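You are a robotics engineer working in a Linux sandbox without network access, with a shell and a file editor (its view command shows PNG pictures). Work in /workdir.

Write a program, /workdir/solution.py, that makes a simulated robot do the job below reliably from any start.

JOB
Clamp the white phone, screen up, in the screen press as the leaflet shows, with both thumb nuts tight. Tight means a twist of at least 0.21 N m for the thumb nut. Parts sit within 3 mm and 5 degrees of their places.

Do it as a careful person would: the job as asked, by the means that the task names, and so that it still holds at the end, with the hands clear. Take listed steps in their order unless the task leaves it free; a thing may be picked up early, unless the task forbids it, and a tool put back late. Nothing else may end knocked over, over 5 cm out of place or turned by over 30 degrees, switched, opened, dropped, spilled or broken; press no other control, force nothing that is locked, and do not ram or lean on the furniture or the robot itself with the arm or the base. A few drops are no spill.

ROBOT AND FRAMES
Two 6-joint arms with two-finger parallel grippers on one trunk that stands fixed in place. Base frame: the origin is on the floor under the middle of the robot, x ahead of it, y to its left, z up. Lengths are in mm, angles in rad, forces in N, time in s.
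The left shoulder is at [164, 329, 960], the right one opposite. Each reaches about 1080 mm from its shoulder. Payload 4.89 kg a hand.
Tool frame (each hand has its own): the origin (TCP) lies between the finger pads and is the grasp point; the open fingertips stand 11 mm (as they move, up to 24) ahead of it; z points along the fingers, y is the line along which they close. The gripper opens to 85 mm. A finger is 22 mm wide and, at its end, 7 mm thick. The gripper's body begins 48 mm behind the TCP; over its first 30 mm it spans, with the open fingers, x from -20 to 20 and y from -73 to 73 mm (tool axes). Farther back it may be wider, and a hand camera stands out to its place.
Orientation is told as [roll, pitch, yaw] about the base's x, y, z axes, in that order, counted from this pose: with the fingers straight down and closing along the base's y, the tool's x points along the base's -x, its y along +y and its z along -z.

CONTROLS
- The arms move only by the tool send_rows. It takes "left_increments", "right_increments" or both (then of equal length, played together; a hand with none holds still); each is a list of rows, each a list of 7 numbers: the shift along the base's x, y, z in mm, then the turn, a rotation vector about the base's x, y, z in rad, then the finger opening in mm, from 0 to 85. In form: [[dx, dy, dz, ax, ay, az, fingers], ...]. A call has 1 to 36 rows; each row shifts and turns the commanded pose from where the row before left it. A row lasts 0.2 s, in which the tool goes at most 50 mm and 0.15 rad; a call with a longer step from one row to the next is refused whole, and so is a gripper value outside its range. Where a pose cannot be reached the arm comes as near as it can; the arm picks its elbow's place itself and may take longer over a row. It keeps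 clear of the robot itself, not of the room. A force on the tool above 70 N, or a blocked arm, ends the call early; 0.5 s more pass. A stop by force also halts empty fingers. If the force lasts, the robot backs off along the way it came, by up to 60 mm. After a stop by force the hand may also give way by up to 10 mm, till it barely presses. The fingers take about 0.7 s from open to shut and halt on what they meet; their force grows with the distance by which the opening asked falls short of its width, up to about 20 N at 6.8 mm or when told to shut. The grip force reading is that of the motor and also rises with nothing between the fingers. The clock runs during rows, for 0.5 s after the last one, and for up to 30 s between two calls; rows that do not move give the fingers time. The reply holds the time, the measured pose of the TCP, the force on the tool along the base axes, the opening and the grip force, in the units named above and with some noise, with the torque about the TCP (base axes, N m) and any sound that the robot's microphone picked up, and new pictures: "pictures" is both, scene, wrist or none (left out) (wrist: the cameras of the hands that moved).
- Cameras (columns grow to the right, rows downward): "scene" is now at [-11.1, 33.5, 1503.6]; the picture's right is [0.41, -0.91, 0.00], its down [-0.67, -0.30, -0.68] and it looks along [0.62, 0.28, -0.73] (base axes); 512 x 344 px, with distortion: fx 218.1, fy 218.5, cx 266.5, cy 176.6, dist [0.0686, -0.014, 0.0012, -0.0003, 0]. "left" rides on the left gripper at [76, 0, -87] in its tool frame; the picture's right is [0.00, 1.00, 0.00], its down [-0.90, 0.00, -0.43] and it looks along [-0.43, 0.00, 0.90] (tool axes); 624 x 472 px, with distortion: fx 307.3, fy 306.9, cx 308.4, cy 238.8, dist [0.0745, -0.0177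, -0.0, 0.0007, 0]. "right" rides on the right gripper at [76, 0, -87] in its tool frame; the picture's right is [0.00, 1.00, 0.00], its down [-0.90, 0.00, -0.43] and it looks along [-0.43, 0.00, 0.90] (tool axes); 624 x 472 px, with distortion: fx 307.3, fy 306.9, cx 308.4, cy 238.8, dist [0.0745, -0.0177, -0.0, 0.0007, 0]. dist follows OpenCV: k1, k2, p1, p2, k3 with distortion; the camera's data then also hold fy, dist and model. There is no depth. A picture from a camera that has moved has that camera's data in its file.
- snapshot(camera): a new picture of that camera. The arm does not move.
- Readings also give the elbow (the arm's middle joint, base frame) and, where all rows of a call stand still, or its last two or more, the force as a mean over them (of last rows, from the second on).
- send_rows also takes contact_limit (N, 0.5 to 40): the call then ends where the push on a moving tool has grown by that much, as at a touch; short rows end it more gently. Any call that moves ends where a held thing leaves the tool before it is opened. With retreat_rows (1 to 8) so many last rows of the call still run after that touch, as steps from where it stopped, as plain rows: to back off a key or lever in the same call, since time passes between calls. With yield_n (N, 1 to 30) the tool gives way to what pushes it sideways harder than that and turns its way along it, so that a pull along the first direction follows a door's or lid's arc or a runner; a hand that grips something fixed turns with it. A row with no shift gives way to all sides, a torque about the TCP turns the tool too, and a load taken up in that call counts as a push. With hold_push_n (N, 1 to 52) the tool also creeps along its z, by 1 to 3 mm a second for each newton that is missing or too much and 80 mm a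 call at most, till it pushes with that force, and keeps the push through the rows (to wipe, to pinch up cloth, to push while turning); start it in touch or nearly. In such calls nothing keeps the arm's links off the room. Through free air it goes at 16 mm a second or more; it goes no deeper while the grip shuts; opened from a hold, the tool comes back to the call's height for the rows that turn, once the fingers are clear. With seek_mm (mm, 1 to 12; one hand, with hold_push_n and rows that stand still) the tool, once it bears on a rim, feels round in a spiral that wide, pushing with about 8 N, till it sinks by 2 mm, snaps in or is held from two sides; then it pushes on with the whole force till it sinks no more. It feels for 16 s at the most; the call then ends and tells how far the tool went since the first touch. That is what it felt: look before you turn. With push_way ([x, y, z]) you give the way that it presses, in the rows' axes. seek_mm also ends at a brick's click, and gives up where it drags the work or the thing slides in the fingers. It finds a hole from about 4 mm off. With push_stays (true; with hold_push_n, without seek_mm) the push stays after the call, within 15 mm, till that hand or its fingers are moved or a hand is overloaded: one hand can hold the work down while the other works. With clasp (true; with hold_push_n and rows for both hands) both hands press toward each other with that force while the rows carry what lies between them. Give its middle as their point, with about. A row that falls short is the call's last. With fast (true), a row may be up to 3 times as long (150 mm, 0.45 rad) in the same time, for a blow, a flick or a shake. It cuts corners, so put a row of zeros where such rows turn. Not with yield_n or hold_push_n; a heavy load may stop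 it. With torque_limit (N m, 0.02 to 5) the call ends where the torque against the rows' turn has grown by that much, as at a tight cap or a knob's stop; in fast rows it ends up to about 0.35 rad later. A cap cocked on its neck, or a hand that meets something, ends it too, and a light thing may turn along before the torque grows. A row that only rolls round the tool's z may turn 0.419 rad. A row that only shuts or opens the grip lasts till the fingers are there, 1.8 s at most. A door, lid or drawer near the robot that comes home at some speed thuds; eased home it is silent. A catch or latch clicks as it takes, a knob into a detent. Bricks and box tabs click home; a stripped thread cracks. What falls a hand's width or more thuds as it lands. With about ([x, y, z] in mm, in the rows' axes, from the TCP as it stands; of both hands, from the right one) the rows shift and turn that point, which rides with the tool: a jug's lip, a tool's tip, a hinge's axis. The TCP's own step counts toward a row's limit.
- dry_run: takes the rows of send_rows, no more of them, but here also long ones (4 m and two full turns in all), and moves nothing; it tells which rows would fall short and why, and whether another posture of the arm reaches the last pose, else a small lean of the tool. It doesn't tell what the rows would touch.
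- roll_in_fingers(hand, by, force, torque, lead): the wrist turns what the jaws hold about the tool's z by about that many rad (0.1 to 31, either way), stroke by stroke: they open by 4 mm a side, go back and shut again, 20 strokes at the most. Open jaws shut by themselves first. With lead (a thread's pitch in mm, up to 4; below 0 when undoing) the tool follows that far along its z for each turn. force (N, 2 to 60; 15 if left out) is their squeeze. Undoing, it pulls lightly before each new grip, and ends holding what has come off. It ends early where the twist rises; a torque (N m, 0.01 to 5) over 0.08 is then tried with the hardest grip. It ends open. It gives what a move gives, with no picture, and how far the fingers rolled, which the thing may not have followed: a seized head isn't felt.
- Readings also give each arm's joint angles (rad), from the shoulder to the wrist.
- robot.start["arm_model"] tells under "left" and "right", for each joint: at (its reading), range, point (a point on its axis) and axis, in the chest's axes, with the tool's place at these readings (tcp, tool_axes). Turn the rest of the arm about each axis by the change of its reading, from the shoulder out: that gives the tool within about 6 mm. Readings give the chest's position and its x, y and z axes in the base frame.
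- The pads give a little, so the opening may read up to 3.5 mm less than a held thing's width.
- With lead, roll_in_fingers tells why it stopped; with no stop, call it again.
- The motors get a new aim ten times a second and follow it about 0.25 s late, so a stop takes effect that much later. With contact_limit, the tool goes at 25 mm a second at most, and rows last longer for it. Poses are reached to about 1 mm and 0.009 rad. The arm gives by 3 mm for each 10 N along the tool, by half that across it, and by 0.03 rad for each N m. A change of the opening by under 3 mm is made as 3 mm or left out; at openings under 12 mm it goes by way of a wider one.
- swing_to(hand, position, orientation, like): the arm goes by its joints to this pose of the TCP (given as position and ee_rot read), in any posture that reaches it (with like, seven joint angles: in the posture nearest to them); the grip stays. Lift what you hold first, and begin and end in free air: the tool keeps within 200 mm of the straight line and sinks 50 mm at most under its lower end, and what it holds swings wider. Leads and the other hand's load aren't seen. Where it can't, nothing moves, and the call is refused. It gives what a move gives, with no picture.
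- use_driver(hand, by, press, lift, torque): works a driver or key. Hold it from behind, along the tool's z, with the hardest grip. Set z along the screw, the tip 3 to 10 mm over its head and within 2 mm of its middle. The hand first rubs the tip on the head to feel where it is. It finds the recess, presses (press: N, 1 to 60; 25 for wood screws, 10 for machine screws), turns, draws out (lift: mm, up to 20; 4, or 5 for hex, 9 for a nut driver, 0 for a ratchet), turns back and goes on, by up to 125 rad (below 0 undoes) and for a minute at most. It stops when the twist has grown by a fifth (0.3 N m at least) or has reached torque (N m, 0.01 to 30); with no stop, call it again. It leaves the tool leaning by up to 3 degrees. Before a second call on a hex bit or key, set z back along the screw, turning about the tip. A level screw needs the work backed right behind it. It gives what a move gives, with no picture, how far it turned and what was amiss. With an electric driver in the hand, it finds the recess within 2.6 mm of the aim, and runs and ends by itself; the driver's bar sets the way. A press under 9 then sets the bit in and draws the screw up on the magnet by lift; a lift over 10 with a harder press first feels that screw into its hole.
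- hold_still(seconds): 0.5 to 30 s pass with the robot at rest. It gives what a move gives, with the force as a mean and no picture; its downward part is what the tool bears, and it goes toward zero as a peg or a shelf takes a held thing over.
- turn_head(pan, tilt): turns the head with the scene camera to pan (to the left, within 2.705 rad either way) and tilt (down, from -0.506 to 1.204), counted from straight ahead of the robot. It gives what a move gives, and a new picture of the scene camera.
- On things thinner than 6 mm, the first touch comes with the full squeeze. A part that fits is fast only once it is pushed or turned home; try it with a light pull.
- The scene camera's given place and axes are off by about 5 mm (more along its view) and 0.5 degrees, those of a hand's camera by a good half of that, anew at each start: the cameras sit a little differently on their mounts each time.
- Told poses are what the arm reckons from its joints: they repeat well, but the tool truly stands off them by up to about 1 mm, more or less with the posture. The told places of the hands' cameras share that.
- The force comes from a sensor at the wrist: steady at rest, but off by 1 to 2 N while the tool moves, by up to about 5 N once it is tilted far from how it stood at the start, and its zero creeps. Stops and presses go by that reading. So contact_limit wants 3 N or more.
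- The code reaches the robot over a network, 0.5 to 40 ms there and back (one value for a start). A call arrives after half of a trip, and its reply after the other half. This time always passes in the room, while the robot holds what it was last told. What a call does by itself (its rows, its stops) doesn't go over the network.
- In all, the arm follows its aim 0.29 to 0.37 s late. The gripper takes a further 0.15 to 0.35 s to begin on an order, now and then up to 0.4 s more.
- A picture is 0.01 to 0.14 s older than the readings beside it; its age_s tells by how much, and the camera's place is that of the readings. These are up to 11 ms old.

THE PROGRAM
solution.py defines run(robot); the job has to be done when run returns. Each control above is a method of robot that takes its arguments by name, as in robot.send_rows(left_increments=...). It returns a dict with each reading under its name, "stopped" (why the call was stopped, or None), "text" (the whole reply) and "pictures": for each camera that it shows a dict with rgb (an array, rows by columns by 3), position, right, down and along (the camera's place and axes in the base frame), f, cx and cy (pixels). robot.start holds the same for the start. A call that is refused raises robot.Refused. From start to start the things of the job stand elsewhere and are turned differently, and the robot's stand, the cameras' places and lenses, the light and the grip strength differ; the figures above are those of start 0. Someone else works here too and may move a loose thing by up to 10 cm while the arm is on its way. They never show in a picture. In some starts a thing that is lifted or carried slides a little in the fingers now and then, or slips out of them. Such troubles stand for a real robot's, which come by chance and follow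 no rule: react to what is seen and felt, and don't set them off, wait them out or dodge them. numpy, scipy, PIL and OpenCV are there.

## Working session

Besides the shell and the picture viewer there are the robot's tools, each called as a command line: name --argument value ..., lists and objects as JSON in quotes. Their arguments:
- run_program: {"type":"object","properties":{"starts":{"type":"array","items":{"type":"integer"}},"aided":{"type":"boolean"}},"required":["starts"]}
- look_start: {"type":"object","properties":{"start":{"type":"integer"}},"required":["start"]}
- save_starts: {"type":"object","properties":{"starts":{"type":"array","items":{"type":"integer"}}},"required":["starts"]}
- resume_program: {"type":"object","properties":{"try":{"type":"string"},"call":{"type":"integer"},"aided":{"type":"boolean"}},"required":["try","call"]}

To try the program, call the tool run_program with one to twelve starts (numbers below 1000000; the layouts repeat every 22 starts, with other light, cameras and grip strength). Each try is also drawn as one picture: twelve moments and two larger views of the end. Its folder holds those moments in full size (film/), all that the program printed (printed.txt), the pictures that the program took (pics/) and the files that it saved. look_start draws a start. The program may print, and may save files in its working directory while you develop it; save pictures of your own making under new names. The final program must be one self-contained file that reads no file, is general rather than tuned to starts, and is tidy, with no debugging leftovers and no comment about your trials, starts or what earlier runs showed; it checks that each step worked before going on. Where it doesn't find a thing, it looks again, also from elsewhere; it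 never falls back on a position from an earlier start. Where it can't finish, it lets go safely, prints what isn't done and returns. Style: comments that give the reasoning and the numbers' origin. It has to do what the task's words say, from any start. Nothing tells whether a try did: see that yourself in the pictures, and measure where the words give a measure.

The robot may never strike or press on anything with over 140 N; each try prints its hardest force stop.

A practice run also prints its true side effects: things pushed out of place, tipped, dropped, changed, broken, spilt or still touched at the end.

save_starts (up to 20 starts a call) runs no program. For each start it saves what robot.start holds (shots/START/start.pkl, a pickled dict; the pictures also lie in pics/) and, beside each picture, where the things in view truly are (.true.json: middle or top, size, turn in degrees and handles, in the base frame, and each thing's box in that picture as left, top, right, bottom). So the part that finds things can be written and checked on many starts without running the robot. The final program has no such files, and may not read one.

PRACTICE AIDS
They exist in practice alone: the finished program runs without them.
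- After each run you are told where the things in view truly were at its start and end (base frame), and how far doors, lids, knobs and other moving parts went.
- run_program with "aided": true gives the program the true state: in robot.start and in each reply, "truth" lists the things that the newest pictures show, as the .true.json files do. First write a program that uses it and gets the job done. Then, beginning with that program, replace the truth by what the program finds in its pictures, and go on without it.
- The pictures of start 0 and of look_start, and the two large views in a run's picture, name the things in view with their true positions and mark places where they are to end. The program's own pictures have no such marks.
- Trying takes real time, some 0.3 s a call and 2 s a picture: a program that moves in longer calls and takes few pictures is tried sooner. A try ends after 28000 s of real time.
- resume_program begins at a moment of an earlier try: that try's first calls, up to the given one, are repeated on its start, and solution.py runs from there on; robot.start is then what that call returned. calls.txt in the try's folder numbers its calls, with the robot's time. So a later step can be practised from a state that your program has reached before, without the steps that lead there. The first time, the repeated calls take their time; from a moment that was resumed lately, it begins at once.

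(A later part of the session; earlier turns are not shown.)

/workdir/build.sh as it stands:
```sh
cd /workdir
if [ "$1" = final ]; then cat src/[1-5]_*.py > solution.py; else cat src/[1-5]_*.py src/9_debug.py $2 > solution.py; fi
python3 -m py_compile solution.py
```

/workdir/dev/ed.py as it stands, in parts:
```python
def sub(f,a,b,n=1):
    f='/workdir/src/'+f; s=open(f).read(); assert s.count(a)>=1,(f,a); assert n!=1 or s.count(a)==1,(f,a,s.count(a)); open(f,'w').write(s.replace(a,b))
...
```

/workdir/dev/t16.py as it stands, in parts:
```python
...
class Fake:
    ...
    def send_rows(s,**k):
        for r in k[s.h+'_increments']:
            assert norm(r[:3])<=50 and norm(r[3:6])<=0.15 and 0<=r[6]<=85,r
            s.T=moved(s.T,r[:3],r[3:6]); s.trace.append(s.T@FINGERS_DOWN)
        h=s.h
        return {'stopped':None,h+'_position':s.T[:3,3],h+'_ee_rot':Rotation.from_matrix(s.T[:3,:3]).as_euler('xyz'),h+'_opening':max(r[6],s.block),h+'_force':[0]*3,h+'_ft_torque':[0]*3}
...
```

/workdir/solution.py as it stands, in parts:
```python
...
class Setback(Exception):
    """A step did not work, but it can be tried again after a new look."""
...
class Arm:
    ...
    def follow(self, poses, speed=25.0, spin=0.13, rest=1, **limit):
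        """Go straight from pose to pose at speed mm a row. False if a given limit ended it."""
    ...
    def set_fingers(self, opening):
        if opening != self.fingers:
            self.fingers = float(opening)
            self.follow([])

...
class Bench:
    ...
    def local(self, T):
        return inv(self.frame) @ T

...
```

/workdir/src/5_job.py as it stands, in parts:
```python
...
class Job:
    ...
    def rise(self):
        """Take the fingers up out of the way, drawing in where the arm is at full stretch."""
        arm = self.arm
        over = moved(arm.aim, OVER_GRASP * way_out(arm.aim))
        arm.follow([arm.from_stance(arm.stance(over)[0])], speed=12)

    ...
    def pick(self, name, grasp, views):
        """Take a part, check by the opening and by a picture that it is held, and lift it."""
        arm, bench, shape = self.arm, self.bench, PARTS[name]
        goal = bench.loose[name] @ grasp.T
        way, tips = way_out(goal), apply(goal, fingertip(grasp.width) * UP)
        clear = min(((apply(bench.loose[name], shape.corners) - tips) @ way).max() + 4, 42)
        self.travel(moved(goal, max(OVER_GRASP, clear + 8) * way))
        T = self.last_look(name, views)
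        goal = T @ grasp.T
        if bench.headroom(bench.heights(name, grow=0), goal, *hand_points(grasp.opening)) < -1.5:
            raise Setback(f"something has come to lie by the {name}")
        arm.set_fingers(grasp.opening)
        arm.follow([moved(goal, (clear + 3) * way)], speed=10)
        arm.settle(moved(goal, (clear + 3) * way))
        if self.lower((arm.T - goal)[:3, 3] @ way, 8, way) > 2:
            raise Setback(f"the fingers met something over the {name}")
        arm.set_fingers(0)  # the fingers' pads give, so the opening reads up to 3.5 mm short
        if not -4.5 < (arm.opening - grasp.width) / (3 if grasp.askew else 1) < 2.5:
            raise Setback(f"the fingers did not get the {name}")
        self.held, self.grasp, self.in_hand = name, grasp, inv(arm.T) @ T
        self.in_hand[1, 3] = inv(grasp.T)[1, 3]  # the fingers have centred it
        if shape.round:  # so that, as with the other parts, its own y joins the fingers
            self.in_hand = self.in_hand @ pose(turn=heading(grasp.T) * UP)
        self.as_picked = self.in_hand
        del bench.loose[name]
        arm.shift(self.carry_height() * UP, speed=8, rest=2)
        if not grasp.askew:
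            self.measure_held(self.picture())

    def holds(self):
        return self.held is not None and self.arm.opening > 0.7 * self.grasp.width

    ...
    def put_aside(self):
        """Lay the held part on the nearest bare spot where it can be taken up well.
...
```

```bash
cd /workdir && cat src/3_arm.py
```

```text
# --------------------------------------------------------------------------------- arm

class Setback(Exception):
    """A step did not work, but it can be tried again after a new look."""


class Failure(Exception):
    """The job cannot be finished."""


class Arm:
    """One arm: its readings, its geometry, and moves along given poses."""

    AIM_STEP, TURN_STEP = 1.0, 0.5 * DEGREE  # the motors take their aim in steps of this size
    FOREARM_RADIUS = 49  # at its end, where it stands out farthest to the side

    def __init__(self, robot, hand):
        self.robot, self.hand = robot, hand
        model = robot.start["arm_model"][hand]
        joint, across = np.array(model["point"]), np.array(model["axis"][1])
        self.base = joint[0] + robot.start["chest position"]
        self.links = sum(norm(np.cross(joint[b] - joint[a], across)) for a, b in ((1, 3), (3, 4)))
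        self.forearm_aside, self.wrist_aside = (joint[4:6] - joint[0]) @ across
        self.knuckle = abs((joint[6] - joint[5]) @ model["axis"][5])
        self.tool = (model["tcp"] - joint[5]) @ model["tool_axes"][2]
        self.note(robot.start)
        self.aim, self.fingers = self.T, min(self.opening, 85.0)
        self.times_blocked = 0

    def note(self, reply):
        turn = Rotation.from_euler("xyz", reply[self.hand + "_ee_rot"]).as_rotvec()
        self.T = pose(reply[self.hand + "_position"], turn) @ FINGERS_DOWN
        self.opening = reply[self.hand + "_opening"]
        self.torque = np.array(reply[self.hand + "_ft_torque"])

    def stance(self, T):
        """A pose as the arm makes it.

        Gives [swing of the shoulder, the wrist's distance, the TCP's height, the three wrist
        angles], where the forearm ends, and how much more the elbow could stretch.
        """
        wrist = T[:3, 3] - self.tool * T[:3, 2] - self.base
        swing = np.arctan2(wrist[1], wrist[0]) - np.arcsin(
            np.clip(self.wrist_aside / norm(wrist[:2]), -1, 1))
        out, across, _ = pose(turn=swing * UP)[:3, :3].T
        pitch = np.arctan2(T[:3, 2] @ out, -T[2, 2])
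        lean = np.arcsin(np.clip(T[:3, 2] @ across, -1, 1))
        knuckle = out * np.cos(pitch) + UP * np.sin(pitch)
        twist = np.arctan2(-knuckle @ T[:3, 1], -knuckle @ T[:3, 0])
        wrist = wrist - self.knuckle * knuckle
        forearm_end = self.base + wrist + (self.forearm_aside - self.wrist_aside) * across
        slack = self.links - np.hypot(wrist @ out, wrist[2])
        return np.array([swing, wrist @ out, T[2, 3], pitch, lean, twist]), forearm_end, slack

    def from_stance(self, stance):
        """The pose of a stance, drawn in where the elbow would have to be quite straight."""
        swing, distance, height, pitch, lean, twist = stance
        hand = (pose(turn=(0, -pitch, 0)) @ pose((self.knuckle, 0, 0), (lean, 0, 0))
                @ pose((0, 0, -self.tool), twist * UP) @ FINGERS_DOWN)
        rise = height - hand[2, 3] - self.base[2]
        distance = min(distance, np.sqrt(max((self.links - 3) ** 2 - rise ** 2, 0)))
        return pose(self.base, swing * UP) @ pose((distance, self.wrist_aside, rise)) @ hand

    def cramped(self, T):
        """From 0 to 1 as the hand points back toward the robot or in under its own forearm."""
        pitch, lean = self.stance(T)[0][3:5]
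        return ramp(min(pitch, lean * np.sign(self.wrist_aside)), -0.3, -1)

    def follow(self, poses, speed=25.0, spin=0.13, rest=1, **limit):
        """Go straight from pose to pose at speed mm a row. False if a given limit ended it."""
        rows, at = [], self.aim
        for T in poses:
            shift, turn = T[:3, 3] - at[:3, 3], turn_between(at, T)
            count = max(1, int(np.ceil(max(norm(shift) / speed, norm(turn) / spin))))
            rows += [(np.r_[shift, turn] / count).tolist() + [self.fingers]] * count
            at = T
        rows += [[0.0] * 6 + [self.fingers]] * rest
        for first in range(0, len(rows), 36):
            reply = self.robot.send_rows(**{self.hand + "_increments": rows[first:first + 36]},
                                         **limit)
            self.note(reply)
            if reply["stopped"]:
                self.aim = self.T
                if limit and "asked" in reply["stopped"]:
                    return False
                self.times_blocked += "blocked" in reply["stopped"]
                if self.times_blocked > 2:
                    raise Failure("the arm keeps meeting something")
                raise Setback(reply["stopped"])
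        self.aim = at
        if norm(at[:3, 3] - self.T[:3, 3]) > 8 or norm(turn_between(at, self.T)) > 0.06:
            self.aim = self.T
            raise Setback("the arm fell short")
        return True

    def shift(self, by, **options):
        return self.follow([moved(self.aim, by)], **options)

    def settle(self, goal):
        """Step the aim till the measured pose is the nearest one that the motors can take."""
        for _ in range(3):
            shift, turn = goal[:3, 3] - self.T[:3, 3], turn_between(self.T, goal)
            shift[np.abs(shift) < 0.55 * self.AIM_STEP] = 0
            turn[np.abs(turn) < 0.65 * self.TURN_STEP] = 0
            if not shift.any() and not turn.any():
                return
            self.follow([moved(self.aim, shift, turn)])

    def set_fingers(self, opening):
        if opening != self.fingers:
            self.fingers = float(opening)
            self.follow([])

    def roll(self, **how):
        """Turn a nut along its thread; gives the angle rolled, and why it stopped if it did."""
        reply = self.robot.roll_in_fingers(hand=self.hand, lead=THREAD_LEAD, **how)
        self.note(reply)
        self.aim, self.fingers = self.T, float(np.clip(self.opening, 0, 85))
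        return reply["fingers rolled"], reply["stopped"] or ""


def hand_points(*openings):
    """Points over the gripper and its camera (tool frame), and the gap that each must keep."""
    fingers, body = [], []
    for opening, j in itertools.product(openings, (-1, 1)):
        end, half = fingertip(opening), opening / 2
        for back, thick in ((0, 7), (5, 8.5), (10, 10), (20, 13), (30, 14)):
            fingers += box(np.linspace(-11, 11, 5), j * (half + np.linspace(0, thick, 3)),
                           (end - back,))
        body += box((-15, 0, 15), j * (half + np.linspace(0, 31, 4)), (end - 38,))
    body += box((-20, -7, 7, 20), np.linspace(-73, 73, 12), (-48, -78))
    body += [(x, y, z) for x, y in circle(45, count=16) for z in (-80, *range(-110, -300, -45))]
    body += box(np.linspace(52, 102, 5), np.linspace(-22, 22, 4), (-76, -112))  # the camera
    return np.array(fingers + body), np.r_[np.full(len(fingers), 0.3), np.full(len(body), 8.0)]
```

```bash
cd /workdir && sed -n 560,1000p src/5_job.py
```

```text
        upright = [grasp for grasp in grasps(shape) if grasp.cost < 0.1]
        plan = shape.underside(margin=15 if self.grasp.askew else 7) + UP
        unseen = cv2.morphologyEx((bench.cover == 0).astype(np.uint8), cv2.MORPH_OPEN,
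                                  np.ones((5, 5)))
        laying, here = self.most_level(points, gaps) @ inv(self.as_picked), bench.local(arm.T)
        yaw = np.arctan2(here[1, 1], here[0, 1]) - np.arctan2(laying[1, 1], laying[0, 1])
        spots = itertools.product(np.arange(-300, 301, 12), np.arange(bench.front + 40, 100, 12),
                                  np.arange(-180, 180, 15) * DEGREE)
        best = (np.inf, None)
        for cost, x, y, turn in sorted((np.hypot(x - here[0, 3], y - here[1, 3]) + 50 * abs(turn),
                                        x, y, turn) for x, y, turn in spots):
            if cost > best[0]:
                break
            spot_here = pose((x, y, 0), (yaw + turn) * UP)
            T, footprint = bench.frame @ spot_here, apply(spot_here, plan)
            if footprint[:, 1].min() < bench.front + 15 or bench.headroom(ground, T, plan) < 0:
                continue
            tool = T @ laying
            if (self.reaches(tool, points) and self.reaches(moved(tool, OVER_GRASP * UP), points)
                    and bench.headroom(ground, tool, points, gaps) > -1.5):
                columns, rows = bench.cells(footprint).T // 2
                cost += 300 * unseen[rows, columns].mean()
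                cost += 300 * arm.cramped(tool)
                cost += 5 * max(0, 185 - bench.sideroom(T[:3, 3]))
                if cost < best[0] and not self.choose_grasp(upright, T, ground, slack=25):
                    cost += 1000
                if cost < best[0]:
                    best = (cost, tool)
        if best[1] is None:
            raise Failure(f"there is no room to lay the {self.held} down")
        self.travel(moved(best[1], self.carry_height() * UP))
        self.lower(self.carry_height() + 3, force=8)
        if self.grasp.askew or self.slid_far():
            self.upset.add(self.held)
        self.in_hand = self.as_picked
        self.let_go(opening)

    def push_outcome(self, name, touch, ground):
        """How far to push a part at a touch, and a cost that is low if it can then be taken.

        Failing that, it should come nearer to a handy place. Each mm that it goes farther out
        than an upright hand reaches costs dearly, since from there it may never come back.
        """
        arm, bench, shape, T = self.arm, self.bench, PARTS[name], self.bench.loose[name]
        options = [grasp for grasp in grasps(shape) if grasp.cost < 10][::3]
        x, y, _ = apply(bench.local(T), shape.middle)
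        flat = bench.frame @ pose((x, y, 0), heading(bench.local(T)) * UP)
        handy, best = apply(bench.frame, (0, -150, 0)), (np.inf, 0)
        far = max(norm((flat[:3, 3] - arm.base)[:2]), arm.links + arm.knuckle)
        for length in range(20, 200, 10):
            change = pushed(shape, T, touch, length)
            footprint = apply(change @ flat, shape.underside(margin=15))
            if (bench.headroom(ground, change @ T, shape.underside(-4)) < -6
                    or apply(inv(bench.frame), footprint)[:, 1].min() < bench.front
                    or bench.sideroom(footprint) < -12 or abs(heading(change)) > 1):
                break
            place = apply(change, flat[:3, 3])
            loss = 30 * max(0, norm((place - arm.base)[:2]) - far)
            if (bench.headroom(ground, change @ flat, shape.underside(-4)) > -1
                    and self.choose_grasp(options, change @ flat, ground, slack=15)):
                return length + loss, length
            gain = norm(flat[:3, 3] - handy) - norm(place - handy)
            best = min(best, (400 - gain - 2 * min(length, 40) + loss, length))
        return best

    def push_poses(self, name, touch, on_top, length, ground):
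        """The first and last pose of the shut fingers in a push, as upright as goes; or None."""
        bench, (points, gaps) = self.bench, hand_points(0)
        top = apply(inv(touch) @ bench.loose[name], PARTS[name].corners)[:, 2].max()
        tips = 0 if on_top else max(1.5 - bench.local(touch)[2, 3], -8)
        band = (tips - 1, tips + (5 if on_top else 9))
        leans = itertools.product(range(-40, 41, 10), range(-30, 31, 10), (180, 0, 90, 270))
        for pitch, roll, yaw in sorted(leans, key=lambda lean: abs(lean[0]) + 1.5 * abs(lean[1])):
            T = pose(turn=yaw * DEGREE * UP) @ leaning(0, pitch, roll, tips, band)
            hand = apply(T, points)
            if hand[gaps > 1, 2].min() < top + 5:  # only the fingers may meet the part
                continue
            meets = 0 if on_top else -hand[hand[:, 2] < top + 4, 0].max()
            path = [touch @ moved(T, (meets + x, 0, 0))
                    for x in range(0 if on_top else -5, length + 1, 5)]
            lift = max(0, -min(bench.headroom(ground, at, points, gaps) for at in path))
            ends = [moved(at, lift * UP) for at in (path[0], path[-1])]
            if tips + lift < 1 and all(self.reaches(moved(at, z * UP), points)
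                                       for at in ends for z in (0, OVER_GRASP)):
                return ends
        return None

    def nudge(self, name):
        """Push, turn or drag a part that the fingers cannot get around to where they can.

        The shortest push is best; one that was tried, may topple it or only drags it costs more.
        A drag by the end costs most, since the finger soon slips off there.
        """
        arm, bench, shape = self.arm, self.bench, PARTS[name]
        ground, T, best = bench.heights(name), bench.loose[name], (np.inf, None)
        leans = not shape.round and tilt(T) > 10 * DEGREE
        for touch, on_top in touches(shape, T):
            topples = leans and T[:3, 2] @ touch[:3, 0] > 0.5  # by its raised edge
            off_middle = norm((touch - T)[:2, 3])
            drawback = 200 * topples + on_top * (500 if leans else 150 + 2 * off_middle)
            if drawback > best[0]:
                continue
            cost, length = self.push_outcome(name, touch, ground)
            cost += drawback
            ends = cost < best[0] and self.push_poses(name, touch, on_top, length, ground)
            if ends:
                cost += 400 * sum(norm(ends[1][:3, 3] - place) < 10 for place in self.pushes)
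                if cost < best[0]:
                    best = (cost, (touch, on_top, *ends))
        if best[1] is None:
            raise Setback(f"there is no room to take or to push the {name}")
        touch, on_top, first, last = best[1]
        self.pushes.append(last[:3, 3])
        self.upset.add(name)
        arm.set_fingers(0)
        self.travel(moved(first, OVER_GRASP * UP))
        arm.settle(moved(first, OVER_GRASP * UP))
        self.lower(arm.T[2, 3] - first[2, 3] + 6 * on_top, force=7)
        if arm.T[2, 3] > first[2, 3] + 3:
            raise Setback(f"the fingers met something by the {name}")
        if on_top:
            arm.shift(-2 * UP)  # the arm gives by that much under 7 N
        arm.shift((last - first)[:3, 3], speed=5, contact_limit=12 + 7 * on_top)  # its friction
        bench.note(name, pushed(shape, T, touch, norm((arm.T - first)[:3, 3]) - 5) @ T)
        if not on_top:
            arm.shift(-4 * touch[:3, 0])
        self.rise()

    def line_up(self, name, turned, height):
        """Bring the held part over its seat, its underside at that height over the bench.

        Part and press are measured in the same picture, so the arm's own errors drop out.
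        """
        arm, bench = self.arm, self.bench
        over_seat = bench.local(moved(self.seat(name, turned), (height - SEAT_HEIGHT[name]) * UP))
        for _ in range(4):
            view = self.picture()
            others = [self.measure_held(view)] + bench.things()[1:]
            press = Fit([view], PRESS, bench.frame, others, FIXED, FINE).T
            goal = press @ over_seat @ inv(self.in_hand)
            if self.slid_far():
                raise Setback(f"the {name} has slid far in the fingers")
            shift, turn = goal[:3, 3] - arm.T[:3, 3], turn_between(arm.T, goal)
            if norm(shift) > 1.5 or norm(turn) > DEGREE:
                arm.follow([moved(arm.aim, shift, turn)], speed=5, spin=0.04, rest=2)
            arm.settle(goal)
            if norm(shift) < 5 and norm(turn) < 2 * DEGREE:
                break
        return goal

    def slid_far(self):
        """Whether the part has slid so far that the hand would not fit into the press with it."""
        return (norm(turn_between(self.as_picked, self.in_hand)) > 12 * DEGREE
                or norm(self.as_picked[:3, 3] - self.in_hand[:3, 3]) > 12)

    def set_in(self, name):
        """Carry the held part to the press and lower it onto its seat, or a nut onto its stud."""
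        arm, bench, shape = self.arm, self.bench, PARTS[name]
        mouth = STUD_TOP if shape in (BAR, NUT) else GUIDE_TOP
        rest = ON_THREAD if shape is NUT else SEAT_HEIGHT[name]
        ground, (points, gaps) = bench.heights(grow=1), hand_points(shape.width + 9, shape.width)
        if self.slid_far():
            raise Setback(f"the {name} has slid far in the fingers")
        if shape is NUT:
            ways = [heading(bench.local(self.at_nut(name, rest) @ self.in_hand))]
        else:
            ways = [0, np.pi]
        tools = []
        for turned in ways:
            tool = self.seat(name, turned) @ inv(self.in_hand)
            over = moved(tool, (mouth + 11 - SEAT_HEIGHT[name]) * UP)
            if self.reaches(over, points, 2) and bench.headroom(ground, tool, points, gaps) > -2:
                change = arm.stance(over)[0] - arm.stance(arm.T)[0]
                tools.append((abs(change[5]), turned, over))
        if not tools:
            raise Setback(f"the {name} cannot be set in as it is held")
        _, turned, over = min(tools, key=lambda entry: entry[0])
        self.travel(over)
        self.line_up(name, turned, mouth + 11)
        self.lower(9, force=7)
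        # If it catches, the next tries feel one step of the aim to either side.
        for aside in ((0, 0), (0, 0), (0.8, 0), (-0.8, 0), (0, 0.8), (0, -0.8)):
            goal = self.line_up(name, turned, mouth + 2)
            if any(aside):
                arm.settle(moved(goal, bench.frame[:3, :2] @ aside))
            for depth, force in ((mouth - 6, 7), (rest - 1.5, 12)):
                under = bench.local(arm.T @ self.in_hand)[2, 3]
                if under > depth + 1 and self.lower(under - depth, force) > 1.5:
                    break
            under = bench.local(arm.T @ self.in_hand)[2, 3]
            if under > rest + 1.5:
                self.measure_held(self.picture())
                under = bench.local(arm.T @ self.in_hand)[2, 3]
            if under < rest + 2:
                break
            arm.shift((mouth + 3 - under) * UP, speed=5, rest=2)
        else:
            raise Setback(f"the {name} does not go in")
        if shape is NUT:  # a first turn about the stud, so that the thread holds it
            axis, start = pose(self.seat(name)[:3, 3]), arm.aim
            arm.follow([axis @ pose(-angle * THREAD_LEAD / (2 * np.pi) * UP, -angle * UP)
                        @ inv(axis) @ start for angle in np.arange(0.12, 2.5, 0.12)])
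        self.let_go(shape.width + 9)

    def recover(self):
        """After a setback: free the hand, so that the part can be looked for anew."""
        arm, bench = self.arm, self.bench
        arm.follow([], rest=3)
        if self.holds():
            self.rise()
            self.put_aside()
            return
        if self.held:
            T = bench.local(arm.T @ self.in_hand)
            bench.note(self.held, bench.frame @ pose(T[:3, 3] * (1, 1, 0), heading(T) * UP))
            self.upset.add(self.held)
            self.held = None
        if arm.fingers == 0 and arm.opening > 3:
            arm.set_fingers(min(arm.opening + 8, 85))
        self.rise()

    def is_seated(self, name, T, spare=2.0):
        """Whether a part lies on its seat, well within the job's 3 mm and 5 degrees."""
        beside, above, angle = self.seat_error(name, T)
        return beside < 2.2 and angle < 3.5 * DEGREE and -2.5 < above < spare

    def mount(self, name):
        """Look where a part is and bring it one step nearer to its seat. True once it is there."""
        bench, shape = self.bench, PARTS[name]
        views = self.locate(name)
        T = bench.loose[name]
        # The bar rocks on the boss, so each nut is run down only as far as keeps it level.
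        if self.is_seated(name, T, 0.7 if shape is NUT and name not in self.snug else 2.0):
            bench.seated[name] = bench.loose.pop(name)
            return True
        if shape is NUT and self.is_seated(name, T, ON_THREAD + 2 - SEAT_HEIGHT[name]):
            self.run_down(name)
            return False
        options = grasps(shape) + (askew_grasps(shape) if tilt(T) > 5 * DEGREE else [])
        grasp = self.choose_grasp(options, T, bench.heights(name))
        if grasp is None or self.misses >= 3:
            self.misses = 0
            self.nudge(name)
            return False
        self.misses += 1
        self.pick(name, grasp, views)
        self.misses = 0
        if grasp.exact:
            self.set_in(name)
        else:
            self.put_aside()
        return False

    # ---- the nuts

    def at_nut(self, name, height):
        """The tool around a nut whose underside is at that height.

        From this yaw the camera stays on the robot's side of the stud, away from the leaflet,
        all through a stroke.
        """
        place = (self.studs[name], 0, height + 3.5 + fingertip(NUT.width))
        return self.bench.frame @ pose(place, (np.pi + STROKE) / 2 * UP) @ FINGERS_DOWN

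    def take_nut(self, name, height):
        """Bring the open fingers down around a nut on its stud."""
        arm, goal = self.arm, self.at_nut(name, height)
        arm.set_fingers(NUT.width + 13)
        self.travel(arm.from_stance(arm.stance(goal)[0] + (0, 0, 24, 0, 0, 0)))
        arm.follow([moved(goal, 14 * UP)], speed=8)
        arm.settle(moved(goal, 14 * UP))
        if self.lower(arm.T[2, 3] - goal[2, 3], force=8) > 2:
            raise Setback(f"the fingers met something over the {name}")
        arm.settle(goal)

    def run_down(self, name):
        """Turn a nut toward the bar, by no more than its measured height over it calls for."""
        bench, sink = self.bench, THREAD_LEAD / (2 * np.pi)  # mm for each rad
        gap = bench.local(bench.loose[name])[2, 3] - SEAT_HEIGHT[name]
        self.take_nut(name, SEAT_HEIGHT[name] + gap)
        rolled, stopped = self.arm.roll(by=min(31.0, float(gap / sink)))
        if stopped:
            self.snug.add(name)
        bench.note(name, moved(self.seat(name), (gap - rolled * sink) * UP))
        self.rise()

    def snug_up(self, name):
        """Turn a seated nut on by one stroke at most; tells whether the twist stopped it."""
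        self.take_nut(name, SEAT_HEIGHT[name])
        _, stopped = self.arm.roll(by=STROKE, torque=PROOF)
        self.rise()
        return bool(stopped)

    def draw_up(self, name, wanted):
        """Turn a snug nut on till it bears the wanted twist, by one stroke at most.

        A quick turn meets a peak that does not last, so the hand goes in small steps and the
        twist is read at rest, as the mean of four. The fingers ride over the knurl and drive
        the nut on at each ridge. Tells whether it bore the proof already at the first ridge.
        """
        arm, step, readings, twists = self.arm, 2 * DEGREE, [], [0.0]
        self.take_nut(name, SEAT_HEIGHT[name])
        zero = arm.torque[2]
        arm.set_fingers(0)
        while twists[-1] < wanted and len(readings) * step < STROKE:
            arm.follow([moved(arm.aim, turn=-step * UP)])
            readings.append(arm.torque[2] - zero)
            twists.append(sum(readings[-4:]) / 4)
        arm.set_fingers(NUT.width + 13)
        self.rise()
        print(f"The {name} bore {max(twists):.2f} N m.")
        return max(twists[:round(1.3 * RIDGE / step)]) >= PROOF

    def tighten(self):
        """Tighten the nuts by turns, since one can ease as the other is drawn up.

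        After a first round, both have to prove tight twice: before one more pull and after it.
        """
        nuts = NUTS[::-1]
        if not all([self.snug_up(name) for name in nuts]):
            return False
        for name in nuts:
            self.draw_up(name, FIRM)
        return all(self.draw_up(name, wanted) for wanted in (FIRM, PROOF) for name in nuts)

    # ---- the whole job

    def inspect(self):
        """See that the nuts still sit at their height; they hold all that lies under them."""
        bench = self.bench
        view = self.look_at(self.seat("bridge bar")[:3, 3], 240)
        fits = {name: Fit([view], NUT, self.seat(name), bench.things(name), ON_STUD)
                for name in NUTS}
        return all(fit.good and self.is_seated(name, fit.T) for name, fit in fits.items())

    def withdraw(self):
        """Lay down what is still held, and take the hand well up and back from the bench."""
        arm = self.arm
        try:
            self.recover()
        except (Setback, Failure):
            if self.held:  # it can go nowhere else, so it is set down on what lies below
                self.lower(self.bench.local(arm.T @ self.in_hand)[2, 3], force=7)
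                self.let_go(min(arm.opening + 12, 85))
        self.travel(self.bench.frame @ pose((0, -200, 260), np.pi / 2 * UP) @ FINGERS_DOWN)

    def insist(self, what, tries, step, *arguments):
        """Repeat a step till it tells that it is done, and free the hand after each setback."""
        troubled = False
        for _ in range(tries):
            try:
                if troubled:
                    self.recover()
                    troubled = False
                if step(*arguments):
                    return
            except Setback as setback:
                print(f"{what}: {setback}; trying again")
                troubled = True
        raise Failure(f"{what} did not work out")

    def work(self):
        self.find_press()
        self.insist("measuring the press", 3, self.measure_press)
        self.insist("looking over the bench", 3, self.survey)
        for name in PARTS:  # a nut takes up to six rounds, and each slip one or two more
            self.insist(f"fitting the {name}", 24, self.mount, name)
            self.to_do.remove(name)
        # If the bar lies askew, one nut has up to 2 mm, or four strokes, farther to go.
        self.insist("tightening the nuts", 12, self.tighten)
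        self.to_do.remove("tightening")
        self.insist("the last check", 3, self.inspect)
        self.to_do.remove("last check")


def facing_away(T):
    """The level pose at T whose y points away from the robot; the press is the same both ways."""
    angle = heading(T) + (0 if T[:2, 1] @ T[:2, 3] > 0 else np.pi)
    return pose(T[:3, 3], angle * UP)


def run(robot):
    job = Job(robot)
    try:
        job.work()
        print("The phone is clamped and both thumb nuts are tight.")
    except Exception as trouble:  # whatever it was, the hand has to let go and leave
        print(f"Stopped: {trouble}. Not done: {', '.join(job.to_do)}.")
    try:
        if job.arm:
            job.withdraw()
    except (Failure, Setback, robot.Refused) as trouble:
        print(f"The hand could not be drawn back: {trouble}.")
```

```bash
cd /workdir && sed -n 1,380p src/5_job.py; cat dev/probe86.py
```

```text
# --------------------------------------------------------------------------------- job

BENCH_HEIGHT = 740.0  # of a usual bench; only a first guess, the press is measured
OVER_GRASP = 32  # the last look is taken with the fingertips this far over their place
CLEARANCE = 11  # over all that the hand passes on its way
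WALL_GAP = 8  # the bench's end is measured to 2 mm, and the arm strays by some 3 mm
MOST_LEAN = 63 * DEGREE  # of the hand from upright; beyond it the wrist nears the bench
STROKE = 2.6  # the wrist's clockwise turn between two grips of a nut
TIGHT = 0.21  # N m, as the job asks
PROOF = TIGHT + 0.05  # what a nut has to bear, given the scatter of the wrist's sensor
FIRM = 2 * TIGHT  # what is aimed at, since the pads settle; a weak grip slips a little below it

# T is the tool's pose in the part's frame. Only an exact grasp is used to set a part in; after
# any other the part is laid down at a better place and taken anew.
Grasp = namedtuple("Grasp", "cost T width opening exact askew")


def leaning(width, pitch, roll, tips, band):
    """The tool leaning by these degrees, its fingertips at that height.

    What lies of the fingers within a band of heights is centred over the origin.
    """
    end, (points, gaps) = fingertip(width), hand_points(width)
    T = pose(turn=(roll * DEGREE, 0, 0)) @ pose(turn=(0, pitch * DEGREE, 0)) @ FINGERS_DOWN
    T = moved(T, (tips - apply(T, points[gaps < 1])[:, 2].min()) * UP)
    finger = apply(T, box(np.linspace(-11, 11, 12), (0,), end - np.arange(0, 20, 1.0)))
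    within = (finger[:, 2] > band[0]) & (finger[:, 2] < band[1])
    return moved(T, -finger[within].mean(0) * (1, 1, 0))


@functools.cache
def grasps(shape):
    """Ways to hold a part flat by its sides.

    Best is upright in the middle. Far off or by a wall the hand has to lean about the line
    along which the fingers close, which keeps them flat on the part, to take the part off its
    middle, or to lean a little sideways.
    """
    if shape.round:
        yaws, offsets, rolls = range(0, 360, 15), (0,), (0,)
    else:
        yaws, rolls = (0, 180), (0, 2, -2, 3.5, -3.5)
        offsets = (shape.length / 2 - 16) * np.linspace(-1, 1, 11)
    most_pitch, most_offset = (0, 0) if shape.round else (10, 0) if shape is BAR else (20, 20)
    found = []
    for pitch, roll, raised in itertools.product(range(-40, 51, 5), rolls, (0, 2)):
        if raised and roll:
            continue
        # The fingertips stay just off the bench, and so off the part that this one will lie on.
        tips = (3.5 if shape.round and not pitch else 1.2) + raised
        T = leaning(shape.width, pitch, roll, tips, shape.grip)
        for yaw, offset, spare in itertools.product(yaws, offsets, (12, 6)):
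            exact = abs(pitch) <= most_pitch and abs(offset) <= most_offset + 0.5 and not roll
            cost = (abs(pitch) / 10 + abs(offset) / 10 + abs(roll) + raised + (spare < 12) * 0.7
                    + (pitch > 0) * 0.3 + (not exact) * 4)
            found.append(Grasp(cost, pose((offset, 0, 0), yaw * DEGREE * UP) @ T,
                               shape.width, shape.width + spare, exact, False))
    return found


@functools.cache
def askew_grasps(shape):
    """More ways to hold a part that has tumbled.

    One that leans is held by two opposite edges, as far askew as friction bears, or pinched
    if it stands on edge. A nut on its rim or its head is taken aslant, so that the hand has
    room to turn it up.
    """
    thickness, found = np.ptp(shape.grip), []
    # Each side: the turn to it, the width and the lower edge that the fingers meet, pitches.
    if shape.round:
        yaws, offsets = range(0, 360, 15), (0,)
        sides = [((0, 90, 0), shape.width, 0, (-45, -30, -15, 0, 15, 30, 45)),
                 ((0, 180, 0), shape.width, thickness / 2, (-40, 55, -30, 40, -20, 20, -10, 0))]
    else:
        yaws, offsets, pitches = (0, 180), (0, 12, -12, 24, -24), (0, -10, 10, -20, 20)
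        sides = [((roll, 0, 0), thickness, shape.width / 2 - 6, pitches) for roll in (90, -90)]
        for roll in (12, -12, 24, -24, 35, -35):
            cos, sin = np.cos(roll * DEGREE), abs(np.sin(roll * DEGREE))
            sides.append(((roll, 0, 0), shape.width * cos + thickness * sin,
                          (thickness * cos - shape.width * sin) / 2, pitches))
    for (turn, width, edge, pitches), bite in itertools.product(sides, (8.5, 5.5, 3)):
        for rank, pitch in enumerate(pitches):
            T = pose(turn=np.radians(turn)) @ leaning(width, pitch, 0, edge - bite, (-99, edge + 3))
            for yaw, offset, spare in itertools.product(yaws, offsets, (14, 8)):
                cost = (14 + min(abs(turn[0]), 40) / 10 + rank / 2 + abs(offset) / 10 - bite / 2
                        + (spare < 14))
                found.append(Grasp(cost, pose(shape.middle + (offset, 0, 0), yaw * DEGREE * UP) @ T,
                                   width, width + spare, False, True))
    return found


def touches(shape, T):
    """Where the shut fingers can move a part: a level pose with x along the way, and if on top.

    A push in the middle of a side shifts it, one near the end of a long side turns it. Where no
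    finger fits or reaches behind it, it can be dragged any way by its top: by the middle, or by
    the leading end.
    """
    for on_top in (False, True):
        for angle in np.arange(0, 360, 30 if shape.round or on_top else 90) * DEGREE:
            track = pose(turn=(heading(T) + angle) * UP)
            corners = apply(inv(track) @ T, shape.corners)
            if on_top:
                top = corners[corners[:, 2] > corners[:, 2].max() - 3]
                middle, lead = middle_of(top), middle_of(top[top[:, 0] > top[:, 0].max() - 3])
                inset = shape.width / 6  # the fingertip slips a little, and should stay on it
                for share in {0, 1 - inset / max(norm(lead - middle), inset)}:
                    x, y, _ = middle + share * (lead - middle)
                    yield track @ pose((x, y, top[:, 2].max())), True
                continue
            rear = corners[corners[:, 0] < corners[:, 0].min() + 3]
            (_, y, z), side = middle_of(rear), np.ptp(rear[:, 1])
            for share in (0, -0.38, 0.38) if side > 100 and tilt(T) < 10 * DEGREE else (0,):
                yield track @ pose((rear[:, 0].min(), y + share * side, z)), False


def middle_of(points):
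    return (points.min(0) + points.max(0)) / 2


def pushed(shape, T, touch, length):
    """The motion of a part that is pushed that far by a fingertip that does not slip on it.

    The bench's friction and the flat finger resist its turning like a drag at its very ends.
    """
    change, way = np.eye(4), touch[:3, 0]
    for gone in range(round(length)):
        finger = touch[:3, 3] + gone * way
        lever = (finger - apply(change @ T, shape.middle)) * (1, 1, 0)
        turn = np.cross(lever, way) / (lever @ lever + (shape.length / 2) ** 2)
        change = pose(finger + way, turn) @ pose(-finger) @ change
    return change


def way_out(T):
    """The direction in which the fingers leave a part: upward, but along their own faces."""
    way = UP - T[:3, 1] * T[2, 1]
    return way / norm(way)


class Job:
    """The steps of the job, with what the hand holds and what is left to do."""

    def __init__(self, robot):
        self.robot = robot
        self.arm = self.bench = None
        self.camera_error = np.eye(4)  # from the hand camera's told pose to its true one
        self.held = self.grasp = None  # the name of the part in the hand, how it was taken,
        self.in_hand = self.as_picked = None  # its pose in the tool frame now and at the grasp
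        self.upset = set()  # the parts that may have tumbled since they were measured
        self.misses, self.pushes = 0, []  # grasps that failed in a row; where pushes ended
        self.studs = dict(zip(NUTS, (-STUD_X, STUD_X)))
        self.snug = set()  # the nuts that were felt to meet the bar
        self.to_do = [*PARTS, "tightening", "last check"]

    # ---- moving

    def sideroom(self, T, points):
        """How much nearer hand and forearm may come to a wall; a blocked arm grows more wary."""
        arm, bench = self.arm, self.bench
        room = min(bench.sideroom(arm.stance(T)[1]) - arm.FOREARM_RADIUS,
                   bench.sideroom(apply(T, points)))
        return room - WALL_GAP * (1 + arm.times_blocked)

    def reaches(self, T, points, slack=5):
        """Whether the arm makes this pose, with the forearm's end well over the studs."""
        stance, forearm_end, stretch = self.arm.stance(T)
        return (stretch > slack and abs(stance[5]) < 2.9 and self.sideroom(T, points) > 0
                and forearm_end[2] - self.bench.frame[2, 3] > STUD_TOP + 60)

    def route(self, start, goal, ground, points, gaps):
        """Poses from start to goal that pass over everything and keep off the walls, or None.

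        Blending the stances keeps every joint in its range. A held part stays as low as it
        can, so that it does not fall far if it slips.
        """
        arm = self.arm
        first, last = arm.stance(start)[0], arm.stance(goal)[0]
        change = np.abs(last - first)
        count = 2 + int(max(norm(goal[:3, 3] - start[:3, 3]) / 11, change[3:].sum() / 0.05))
        even = np.linspace(0, 1, count)
        timings = (even, ramp(even, 0, 0.6), ramp(even, 0.4, 1))
        least_room = min(0, self.sideroom(start, points), self.sideroom(goal, points)) - 3
        best = (np.inf, None)
        for swing, wrist in itertools.product(timings, timings):
            stances = first + np.c_[swing, even, even, wrist, wrist, wrist] * (last - first)
            if self.held:
                stances[1:-1, 2] = min(first[2], last[2])
            path = [arm.from_stance(stance) for stance in stances]
            if min(self.sideroom(T, points) for T in path) < least_room:
                continue
            lift = np.array([max(0, -self.bench.headroom(ground, T, points, gaps)) for T in path])
            z = maximum_filter1d(np.where(lift > 0, stances[:, 2] + lift, 0), 3)
            z = np.maximum(z, stances[:, 2])
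            stances[:, 2] = np.minimum(np.maximum.accumulate(z),
                                       np.maximum.accumulate(z[::-1])[::-1])  # no dips
            if z.max() < best[0] - 20:
                best = (z.max(), [arm.from_stance(stance) for stance in stances])
            if lift.max() < 90:
                break
        return best[1]

    def carry_height(self):
        """A nut rolls far if it falls, so it skims the bench, which the other parts have left."""
        return 7 if self.held in NUTS else OVER_GRASP

    def travel(self, goal):
        """Go to a pose. A held part takes the way on which a fall would harm least."""
        arm, bench = self.arm, self.bench
        arm.aim = arm.T  # or else the rounding of all earlier rows would add up
        points, gaps = hand_points(arm.opening)
        detours = [[], [bench.frame @ pose((0, -120, 160), np.pi / 2 * UP) @ FINGERS_DOWN]]

        def carried(T):
            return bench.local(T @ self.in_hand)[:3, 3]

        def low_at(T, x, y):
            return moved(T, bench.frame[:3, :3] @ ((x, y, self.carry_height()) - carried(T)))

        def risk(path):
            places = np.array([carried(T) for T in path])
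            over = np.maximum(places[1:, 2] - self.carry_height(), 0)
            return norm(np.diff(places, axis=0), axis=1) @ (1 + (over / 8) ** 2)

        if self.held:
            shape = PARTS[self.held]
            part = apply(self.in_hand, np.r_[shape.underside(), shape.corners[::3]])
            points, gaps = np.r_[points, part], np.r_[gaps, np.zeros(len(part))]
            front = low_at(goal, np.clip(carried(goal)[0], -STUD_X, STUD_X), -100)
            detours += [[front]] + [[low_at(arm.aim, x, -110), front] for x in (-190, 190)]
        ground, paths = bench.heights(grow=12), []
        if self.held in NUTS:
            ground[ground == 0] = self.carry_height() - CLEARANCE - 1
        else:  # any spot may hold a part that has been moved since it was seen
            ground = np.maximum(ground, PLATE.height)
        for stops in detours:
            if (self.held or not paths) and all(self.reaches(T, points) for T in stops):
                legs = [self.route(a, b, ground, points, gaps + CLEARANCE)
                        for a, b in zip([arm.aim, *stops], [*stops, goal])]
                if all(legs):
                    paths.append(sum(legs, []))
        if not paths:
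            raise Setback("there is no free way")
        path = min(paths, key=risk) if self.held else paths[0]
        # A nut that slides down in the fingers would meet the bench, so a touch ends its way.
        limit = {"contact_limit": 12} if self.held in NUTS else {}
        # The arm lags and cuts corners, so the ends of the rise and of the way count twice.
        if not arm.follow([path[0], *path[::2], path[-1], path[-1], goal], rest=2, **limit):
            raise Setback(f"the {self.held} met something on its way")

    def lower(self, depth, force, way=UP):
        """Go down till the tool meets that force; gives how much of the depth is left.

        The force reads up to 5 N off, so 7 N is the lightest touch that can be told for sure.
        """
        goal = self.arm.T[:3, 3] @ way - depth
        self.arm.shift(-depth * way, speed=3, contact_limit=force)
        return self.arm.T[:3, 3] @ way - goal

    def rise(self):
        """Take the fingers up out of the way, drawing in where the arm is at full stretch."""
        arm = self.arm
        over = moved(arm.aim, OVER_GRASP * way_out(arm.aim))
        arm.follow([arm.from_stance(arm.stance(over)[0])], speed=12)

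    # ---- looking

    def picture(self):
        arm = self.arm
        view = View(self.robot.snapshot(camera=arm.hand)["pictures"][arm.hand])
        view.T = view.told @ self.camera_error
        view.hand = [(hand_shape(arm.opening), arm.T)]
        return view

    def look_at(self, target, distance, yaw=0.0, pitch=0.0):
        """A picture of a point, from as near to this yaw (from the bench's y) and pitch as goes."""
        bench, (points, gaps) = self.bench, hand_points(85)
        ground = np.maximum(bench.heights(grow=12), PLATE.height)
        # In the tool frame: the camera's place, and its line of sight that clears the fingers.
        aimed = pose(-np.array([76, 0, -87]) - distance * np.array([-0.27, 0, 0.963]))
        options = itertools.product(np.arange(-1.5, 1.6, 0.25), np.arange(0, 0.8, 0.1),
                                    np.arange(-0.45, 0.5, 0.15))
        for turn, lean, roll in sorted(options, key=lambda o: abs(o[0]) / 2 + o[1] + abs(o[2])):
            T = (pose(target, (heading(bench.frame) + np.pi / 2 + yaw + turn) * UP)
                 @ pose(turn=(roll, -pitch - lean, 0)) @ FINGERS_DOWN @ aimed)
            if (self.reaches(T, points, slack=10) and self.sideroom(T, points) > 12
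                    and bench.headroom(ground, T, points, gaps) > 12):
                self.arm.set_fingers(85)
                self.travel(T)
                return self.picture()
        raise Setback("there is no place to look from")

    def find_press(self):
        """Find press, leaflet and bench roughly with the scene camera, and choose the arm."""
        pan, head_tilt = self.robot.start["head pan, tilt"]
        picture, found = self.robot.start["pictures"]["scene"], []
        for turn in (0.3, -0.3, 0.7, -0.7, None):
            scene = View(picture)
            found = spot(scene, PRESS, pose(BENCH_HEIGHT * UP), [], least=0.35)
            if found or turn is None:
                break
            picture = self.robot.turn_head(pan=pan + turn, tilt=head_tilt)["pictures"]["scene"]
        if not found:
            raise Failure("the press is not to be seen")
        self.bench = Bench(facing_away(found[0]))
        self.bench.sketch(scene)
        self.bench.find_leaflet([scene])
        self.arm, idle = sorted((Arm(self.robot, hand) for hand in ("left", "right")),
                                key=lambda arm: norm(arm.base - found[0][:3, 3]))
        self.park(idle)

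    def park(self, idle):
        """Draw the idle arm in, and swing it outward till it is well off the working arm's way."""
        corners = apply(self.bench.frame, box((-330, 330), (-280, 200), (0,)))
        swept = cv2.convexHull(np.r_[corners, [self.arm.base]][:, :2].astype(np.float32))
        outward, (points, _) = np.sign(idle.base[1] - self.arm.base[1]), hand_points(85)
        stance = idle.stance(idle.T)[0]
        stance[1] = min(stance[1], 400)
        path = [idle.from_stance(stance)]
        while len(path) < 30 and cv2.pointPolygonTest(swept, path[-1][:2, 3].tolist(), True) > -350:
            stance[0] += 0.05 * outward
            T = idle.from_stance(stance)
            if self.bench.sideroom(np.r_[apply(T, points), [idle.stance(T)[1]]]) < 100:
                break
            path.append(T)
        idle.follow(path, speed=40)

    def measure_press(self):
        """Measure the press from several sides, and with it how the camera sits on the hand.

        The press stands still while the hand turns and leans, which tells the two apart.
        """
        bench, views = self.bench, []
        for yaw in (0, 0.6, -0.6):
            view = self.look_at(apply(bench.frame, (0, 0, 20)), 320, yaw, pitch=0.15)
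            fits = [Fit([view], PRESS, T, [], ANYHOW * (1, 1, 2, 0.05, 0.05, 1), FAR)
                    for T in spot(view, PRESS, bench.frame, [], (0, -25, 25), least=0.35)[:3]]
            if any(fit.good for fit in fits):
                bench.frame = facing_away(max(fits, key=lambda fit: fit.match).T)
                views.append(view)
                break
        else:
            raise Failure("the hand camera does not find the press")
        bench.find_leaflet(views)
        bench.observe(view)
        bench.find_edges()  # again, since the arm may have hidden an end from the scene camera
        for yaw, pitch in ((0, 0.5), (1.4, 0.35), (1.4, 0), (-1.4, 0), (-1.4, 0.35)):
            views.append(self.look_at(apply(bench.frame, (0, 0, 20)), 225, yaw, pitch))
        x, guess = np.zeros(12), bench.frame
        spread = np.array([4, 4, 8, 0.01, 0.01, 0.01, 10, 10, 10, 0.0005, 0.0005, 0.05])
        for reach in (20, *FAR, 2):
            edges = [e for e in (Edges(v, PRESS, bench.frame, [], reach) for v in views) if e.count]

            def misfit(x):
                self.camera_error, bench.frame = pose(x[:3], x[3:6]), guess @ pose(x[6:9], x[9:])
                for view in views:
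                    view.T = view.told @ self.camera_error
                return np.concatenate([e.misfit(bench.frame) for e in edges])

            x = solve(misfit, np.concatenate([e.weight for e in edges]), x, spread, reach)
            error = misfit(x)
        if np.median(np.abs(error)) > 0.6:
            raise Setback("the pictures of the press do not agree")
        bench.find_leaflet(views)
        bench.loose.clear()  # what was found before the camera was measured lies too high or low
        for view in views:
            bench.observe(view)
        return True

    def survey(self, wanted=None):
        """Look over the bench around the press, till the wanted part is found if one is named."""
        bench, views = self.bench, []
        places = [(170, -120), (-170, -120)]
        if wanted:
            places += [(-230, 90), (0, 90), (230, 90), (0, -200), (-400, -100)]
        for x, y in places:
            views.append(self.look_at(apply(bench.frame, (x, y, 0)), 340))
            bench.observe(views[-1])
def show(tag,o): print(tag,o.get('stopped'),o['right_position'],o['right_ee_rot'],'F',o['right_force'],'T',o['right_ft_torque'],o['right_opening'],o['right_finger_force'])
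def run(robot):
    show('138',robot.start)
    o=robot.snapshot(camera='right'); print([(t['name'],t['centre'],t.get('yaw'),t.get('tilt')) for t in o['truth'] if 'centre' in t])
    w=robot.start['right_opening']
    for k in range(1,8):
        o=robot.send_rows(right_increments=[[0,0,0,0,0,0,w-4*k]]); show(w-4*k,o)
        if k in (2,4): robot.snapshot(camera='right')
        if o['stopped']: return
    o=robot.send_rows(right_increments=[[0,0,0,0,0,0,0]]); show(0,o); robot.snapshot(camera='right')
```

```bash
cd /workdir && cat > /tmp/e.py <<'EOF'
exec(open('/workdir/dev/ed.py').read())
sub('src/5_job.py','''        arm.set_fingers(0)  # the fingers' pads give, so the opening reads up to 3.5 mm short
        if not -4.5 < (arm.opening - grasp.width) / (3 if grasp.askew else 1) < 2.5:
            raise Setback(f"the fingers did not get the {name}")
''','''        # The fingertips advance as they shut and would press on a part that they miss, so the
        # first order stops short. Their pads give, so the opening reads up to 3.5 mm too little.
        for order in (max(grasp.width - 12, 0), 0):
            arm.set_fingers(order)
            if not -4.5 < (arm.opening - grasp.width) / (2 if grasp.askew else 1) < 2.5:
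                raise Setback(f"the fingers did not get the {name}")
''')
sub('src/5_job.py','''        arm.follow([], rest=3)
        if self.holds():
            self.rise()
            self.put_aside()
            return
        if self.held:
            T = bench.local(arm.T @ self.in_hand)
''','''        if self.held:
            arm.follow([], rest=3)  # time for the fingers to shut, if the part has left them
            if self.holds():
                self.rise()
                self.put_aside()
                return
            T = bench.local(arm.T @ self.in_hand)
''')
sub('src/5_job.py','''        if arm.fingers == 0 and arm.opening > 3:
''','''        if arm.opening > arm.fingers + 2:  # the fingers have halted on something
''')
EOF
cat dev/ed.py; python3 /tmp/e.py; diff src/5_job.py old/v23/5_job.py; ls old/v23
cat > dev/probe86b.py <<'EOF'
def show(tag,o): print(tag,o.get('stopped'),o['right_position'],o['right_ee_rot'],'F',o['right_force'],'T',o['right_ft_torque'],o['right_opening'],o['right_finger_force'])
def run(robot):
    show('138',robot.start)
    w=robot.start['right_opening']
    o=robot.send_rows(right_increments=[[0,0,0,0,0,0,w-8-12]]); show(w-20,o); robot.snapshot(camera='right')
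    if o['stopped'] or o['right_opening']<w-8-9: return
    o=robot.send_rows(right_increments=[[0,0,0,0,0,0,0]]); show(0,o); robot.snapshot(camera='right')
EOF
cp dev/probe86b.py solution.py; sed -n 130,145p runs/043_start86/calls.txt | cut -c1-300
```

```text
def sub(f,a,b,n=1):
    f='/workdir/src/'+f; s=open(f).read(); assert s.count(a)>=1,(f,a); assert n!=1 or s.count(a)==1,(f,a,s.count(a)); open(f,'w').write(s.replace(a,b))
def between(f,a,b,new):
    f='/workdir/src/'+f; s=open(f).read(); i=s.index(a); j=s.index(b,i) if b else len(s); open(f,'w').write(s[:i]+new+s[j:])
def append(f,new):
    open('/workdir/src/'+f,'a').write(new)
solution.py
src
130 278.7 s send_rows
131 284.0 s send_rows
132 284.0 s snapshot
133 291.1 s send_rows
134 291.1 s snapshot
135 292.6 s send_rows
136 293.6 s send_rows
137 294.6 s send_rows
138 296.9 s send_rows
139 299.9 s send_rows
140 301.1 s send_rows
141 303.1 s send_rows
142 304.5 s send_rows
143 306.4 s send_rows
144 311.4 s send_rows
145 311.4 s snapshotTraceback (most recent call last):
  File "/tmp/e.py", line 2, in <module>
    sub('src/5_job.py','''        arm.set_fingers(0)  # the fingers' pads give, so the opening reads up to 3.5 mm short
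    ~~~^^^^^^^^^^^^^^^^^^^^^^^^^^^^^^^^^^^^^^^^^^^^^^^^^^^^^^^^^^^^^^^^^^^^^^^^^^^^^^^^^^^^^^^^^^^^^^^^^^^^^^^^^^^^^^^^
            if not -4.5 < (arm.opening - grasp.width) / (3 if grasp.askew else 1) < 2.5:
            ^^^^^^^^^^^^^^^^^^^^^^^^^^^^^^^^^^^^^^^^^^^^^^^^^^^^^^^^^^^^^^^^^^^^^^^^^^^^
    ...<6 lines>...
                    raise Setback(f"the fingers did not get the {name}")
                    ^^^^^^^^^^^^^^^^^^^^^^^^^^^^^^^^^^^^^^^^^^^^^^^^^^^^
    ''')
    ^^^^
  File "<string>", line 2, in sub
FileNotFoundError: [Errno 2] No such file or directory: '/workdir/src/src/5_job.py'
diff: old/v23/5_job.py: No such file or directory
```

```bash
cd /workdir && sed -i "s#'src/5_job.py'#'5_job.py'#" /tmp/e.py && python3 /tmp/e.py; diff src/5_job.py old/v23/src/5_job.py
```

```text
496,501c496,498
<         # The fingertips advance as they shut and would press on a part that they miss, so the
<         # first order stops short. Their pads give, so the opening reads up to 3.5 mm too little.
<         for order in (max(grasp.width - 12, 0), 0):
<             arm.set_fingers(order)
<             if not -4.5 < (arm.opening - grasp.width) / (2 if grasp.askew else 1) < 2.5:
<                 raise Setback(f"the fingers did not get the {name}")
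---
>         arm.set_fingers(0)  # the fingers' pads give, so the opening reads up to 3.5 mm short
>         if not -4.5 < (arm.opening - grasp.width) / (3 if grasp.askew else 1) < 2.5:
>             raise Setback(f"the fingers did not get the {name}")
769a767,771
>         arm.follow([], rest=3)
>         if self.holds():
>             self.rise()
>             self.put_aside()
>             return
771,775d772
<             arm.follow([], rest=3)  # time for the fingers to shut, if the part has left them
<             if self.holds():
<                 self.rise()
<                 self.put_aside()
<                 return
780c777
<         if arm.opening > arm.fingers + 2:  # the fingers have halted on something
---
>         if arm.fingers == 0 and arm.opening > 3:
```

resume_program --try "043_start86" --call 138

```text
start 86: the program ran to its end; ended at 298 s after 2 calls; force stops 0; side effects: sp top pad is still touched; sp plate is still touched; picture: runs/047_start86/film.png
truly, at the start (base frame, mm): green pad middle [961.0, -18.0, 744.0], turned -89.0 degrees; white phone middle [824.0, -29.0, 745.0], turned -73.0 degrees; red pad middle [893.0, -388.0, 744.0], turned 161.0 degrees; pressure plate middle [741.0, -269.0, 748.0], turned -73.0 degrees; bridge bar middle [651.0, -264.0, 745.0], turned -97.0 degrees; thumb nut middle [940.0, -239.0, 747.0], turned 40.0 degrees; thumb nut middle [727.0, -129.0, 747.0], turned -38.0 degrees; cleaning tray middle [800.0, 185.0, 754.0], turned -90.0 degrees
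truly, at the end (base frame, mm): green pad middle [868.0, -215.0, 756.0], turned -90.0 degrees; white phone middle [868.0, -215.0, 765.0], turned -90.0 degrees; red pad middle [782.0, -233.0, 754.0], turned 98.0 degrees; pressure plate middle [741.0, -269.0, 748.0], turned -73.0 degrees; bridge bar middle [651.0, -264.0, 745.0], turned -97.0 degrees; thumb nut middle [940.0, -239.0, 747.0], turned 40.0 degrees; thumb nut middle [727.0, -129.0, 747.0], turned -38.0 degrees; leaflet middle [1122.0, -257.0, 873.0], turned -87.0 degrees; cleaning tray middle [800.0, 185.0, 754.0], turned -90.0 degrees; microfibre cloth middle [823.0, 495.0, 742.0], its own corners [[644.0, 627.0, 741.0], [687.0, 318.0, 741.0], [1002.0, 366.0, 741.0], [957.0, 667.0, 741.0]], 99% lying open; swab tube middle [718.0, 730.0, 779.0], turned -90.0 degrees; lab stool middle [894.0, 17.0, 280.0], turned 20.0 degrees
138 None [775.0, -209.5, 765.8] [-0.076, -0.004, -1.421] F [-1.4, -0.4, 2.4] T [0.04, -0.15, -0.02] 68.5 0.1
48.5 None [775.6, -209.5, 771.0] [-0.065, -0.002, -1.417] F [-4.2, -2.3, 15.8] T [0.19, -0.39, 0.23] 50.5 7.2
```

```bash
cd /workdir && sed -i 's/if arm.opening > arm.fingers + 2:  # the fingers have halted/if arm.opening > arm.fingers + 1:  # the fingers have halted/' src/5_job.py && sh build.sh final && python3 -c "import ast;ast.parse(open('solution.py').read())" && awk 'length>100' solution.py | wc -l && wc -l solution.py && mkdir -p old/v24 && cp -r src solution.py old/v24/ && grep -n "arm.fingers" solution.py
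```

```text
0
1908 solution.py
1733:        if arm.opening > arm.fingers + 1:  # the fingers have halted on something
```

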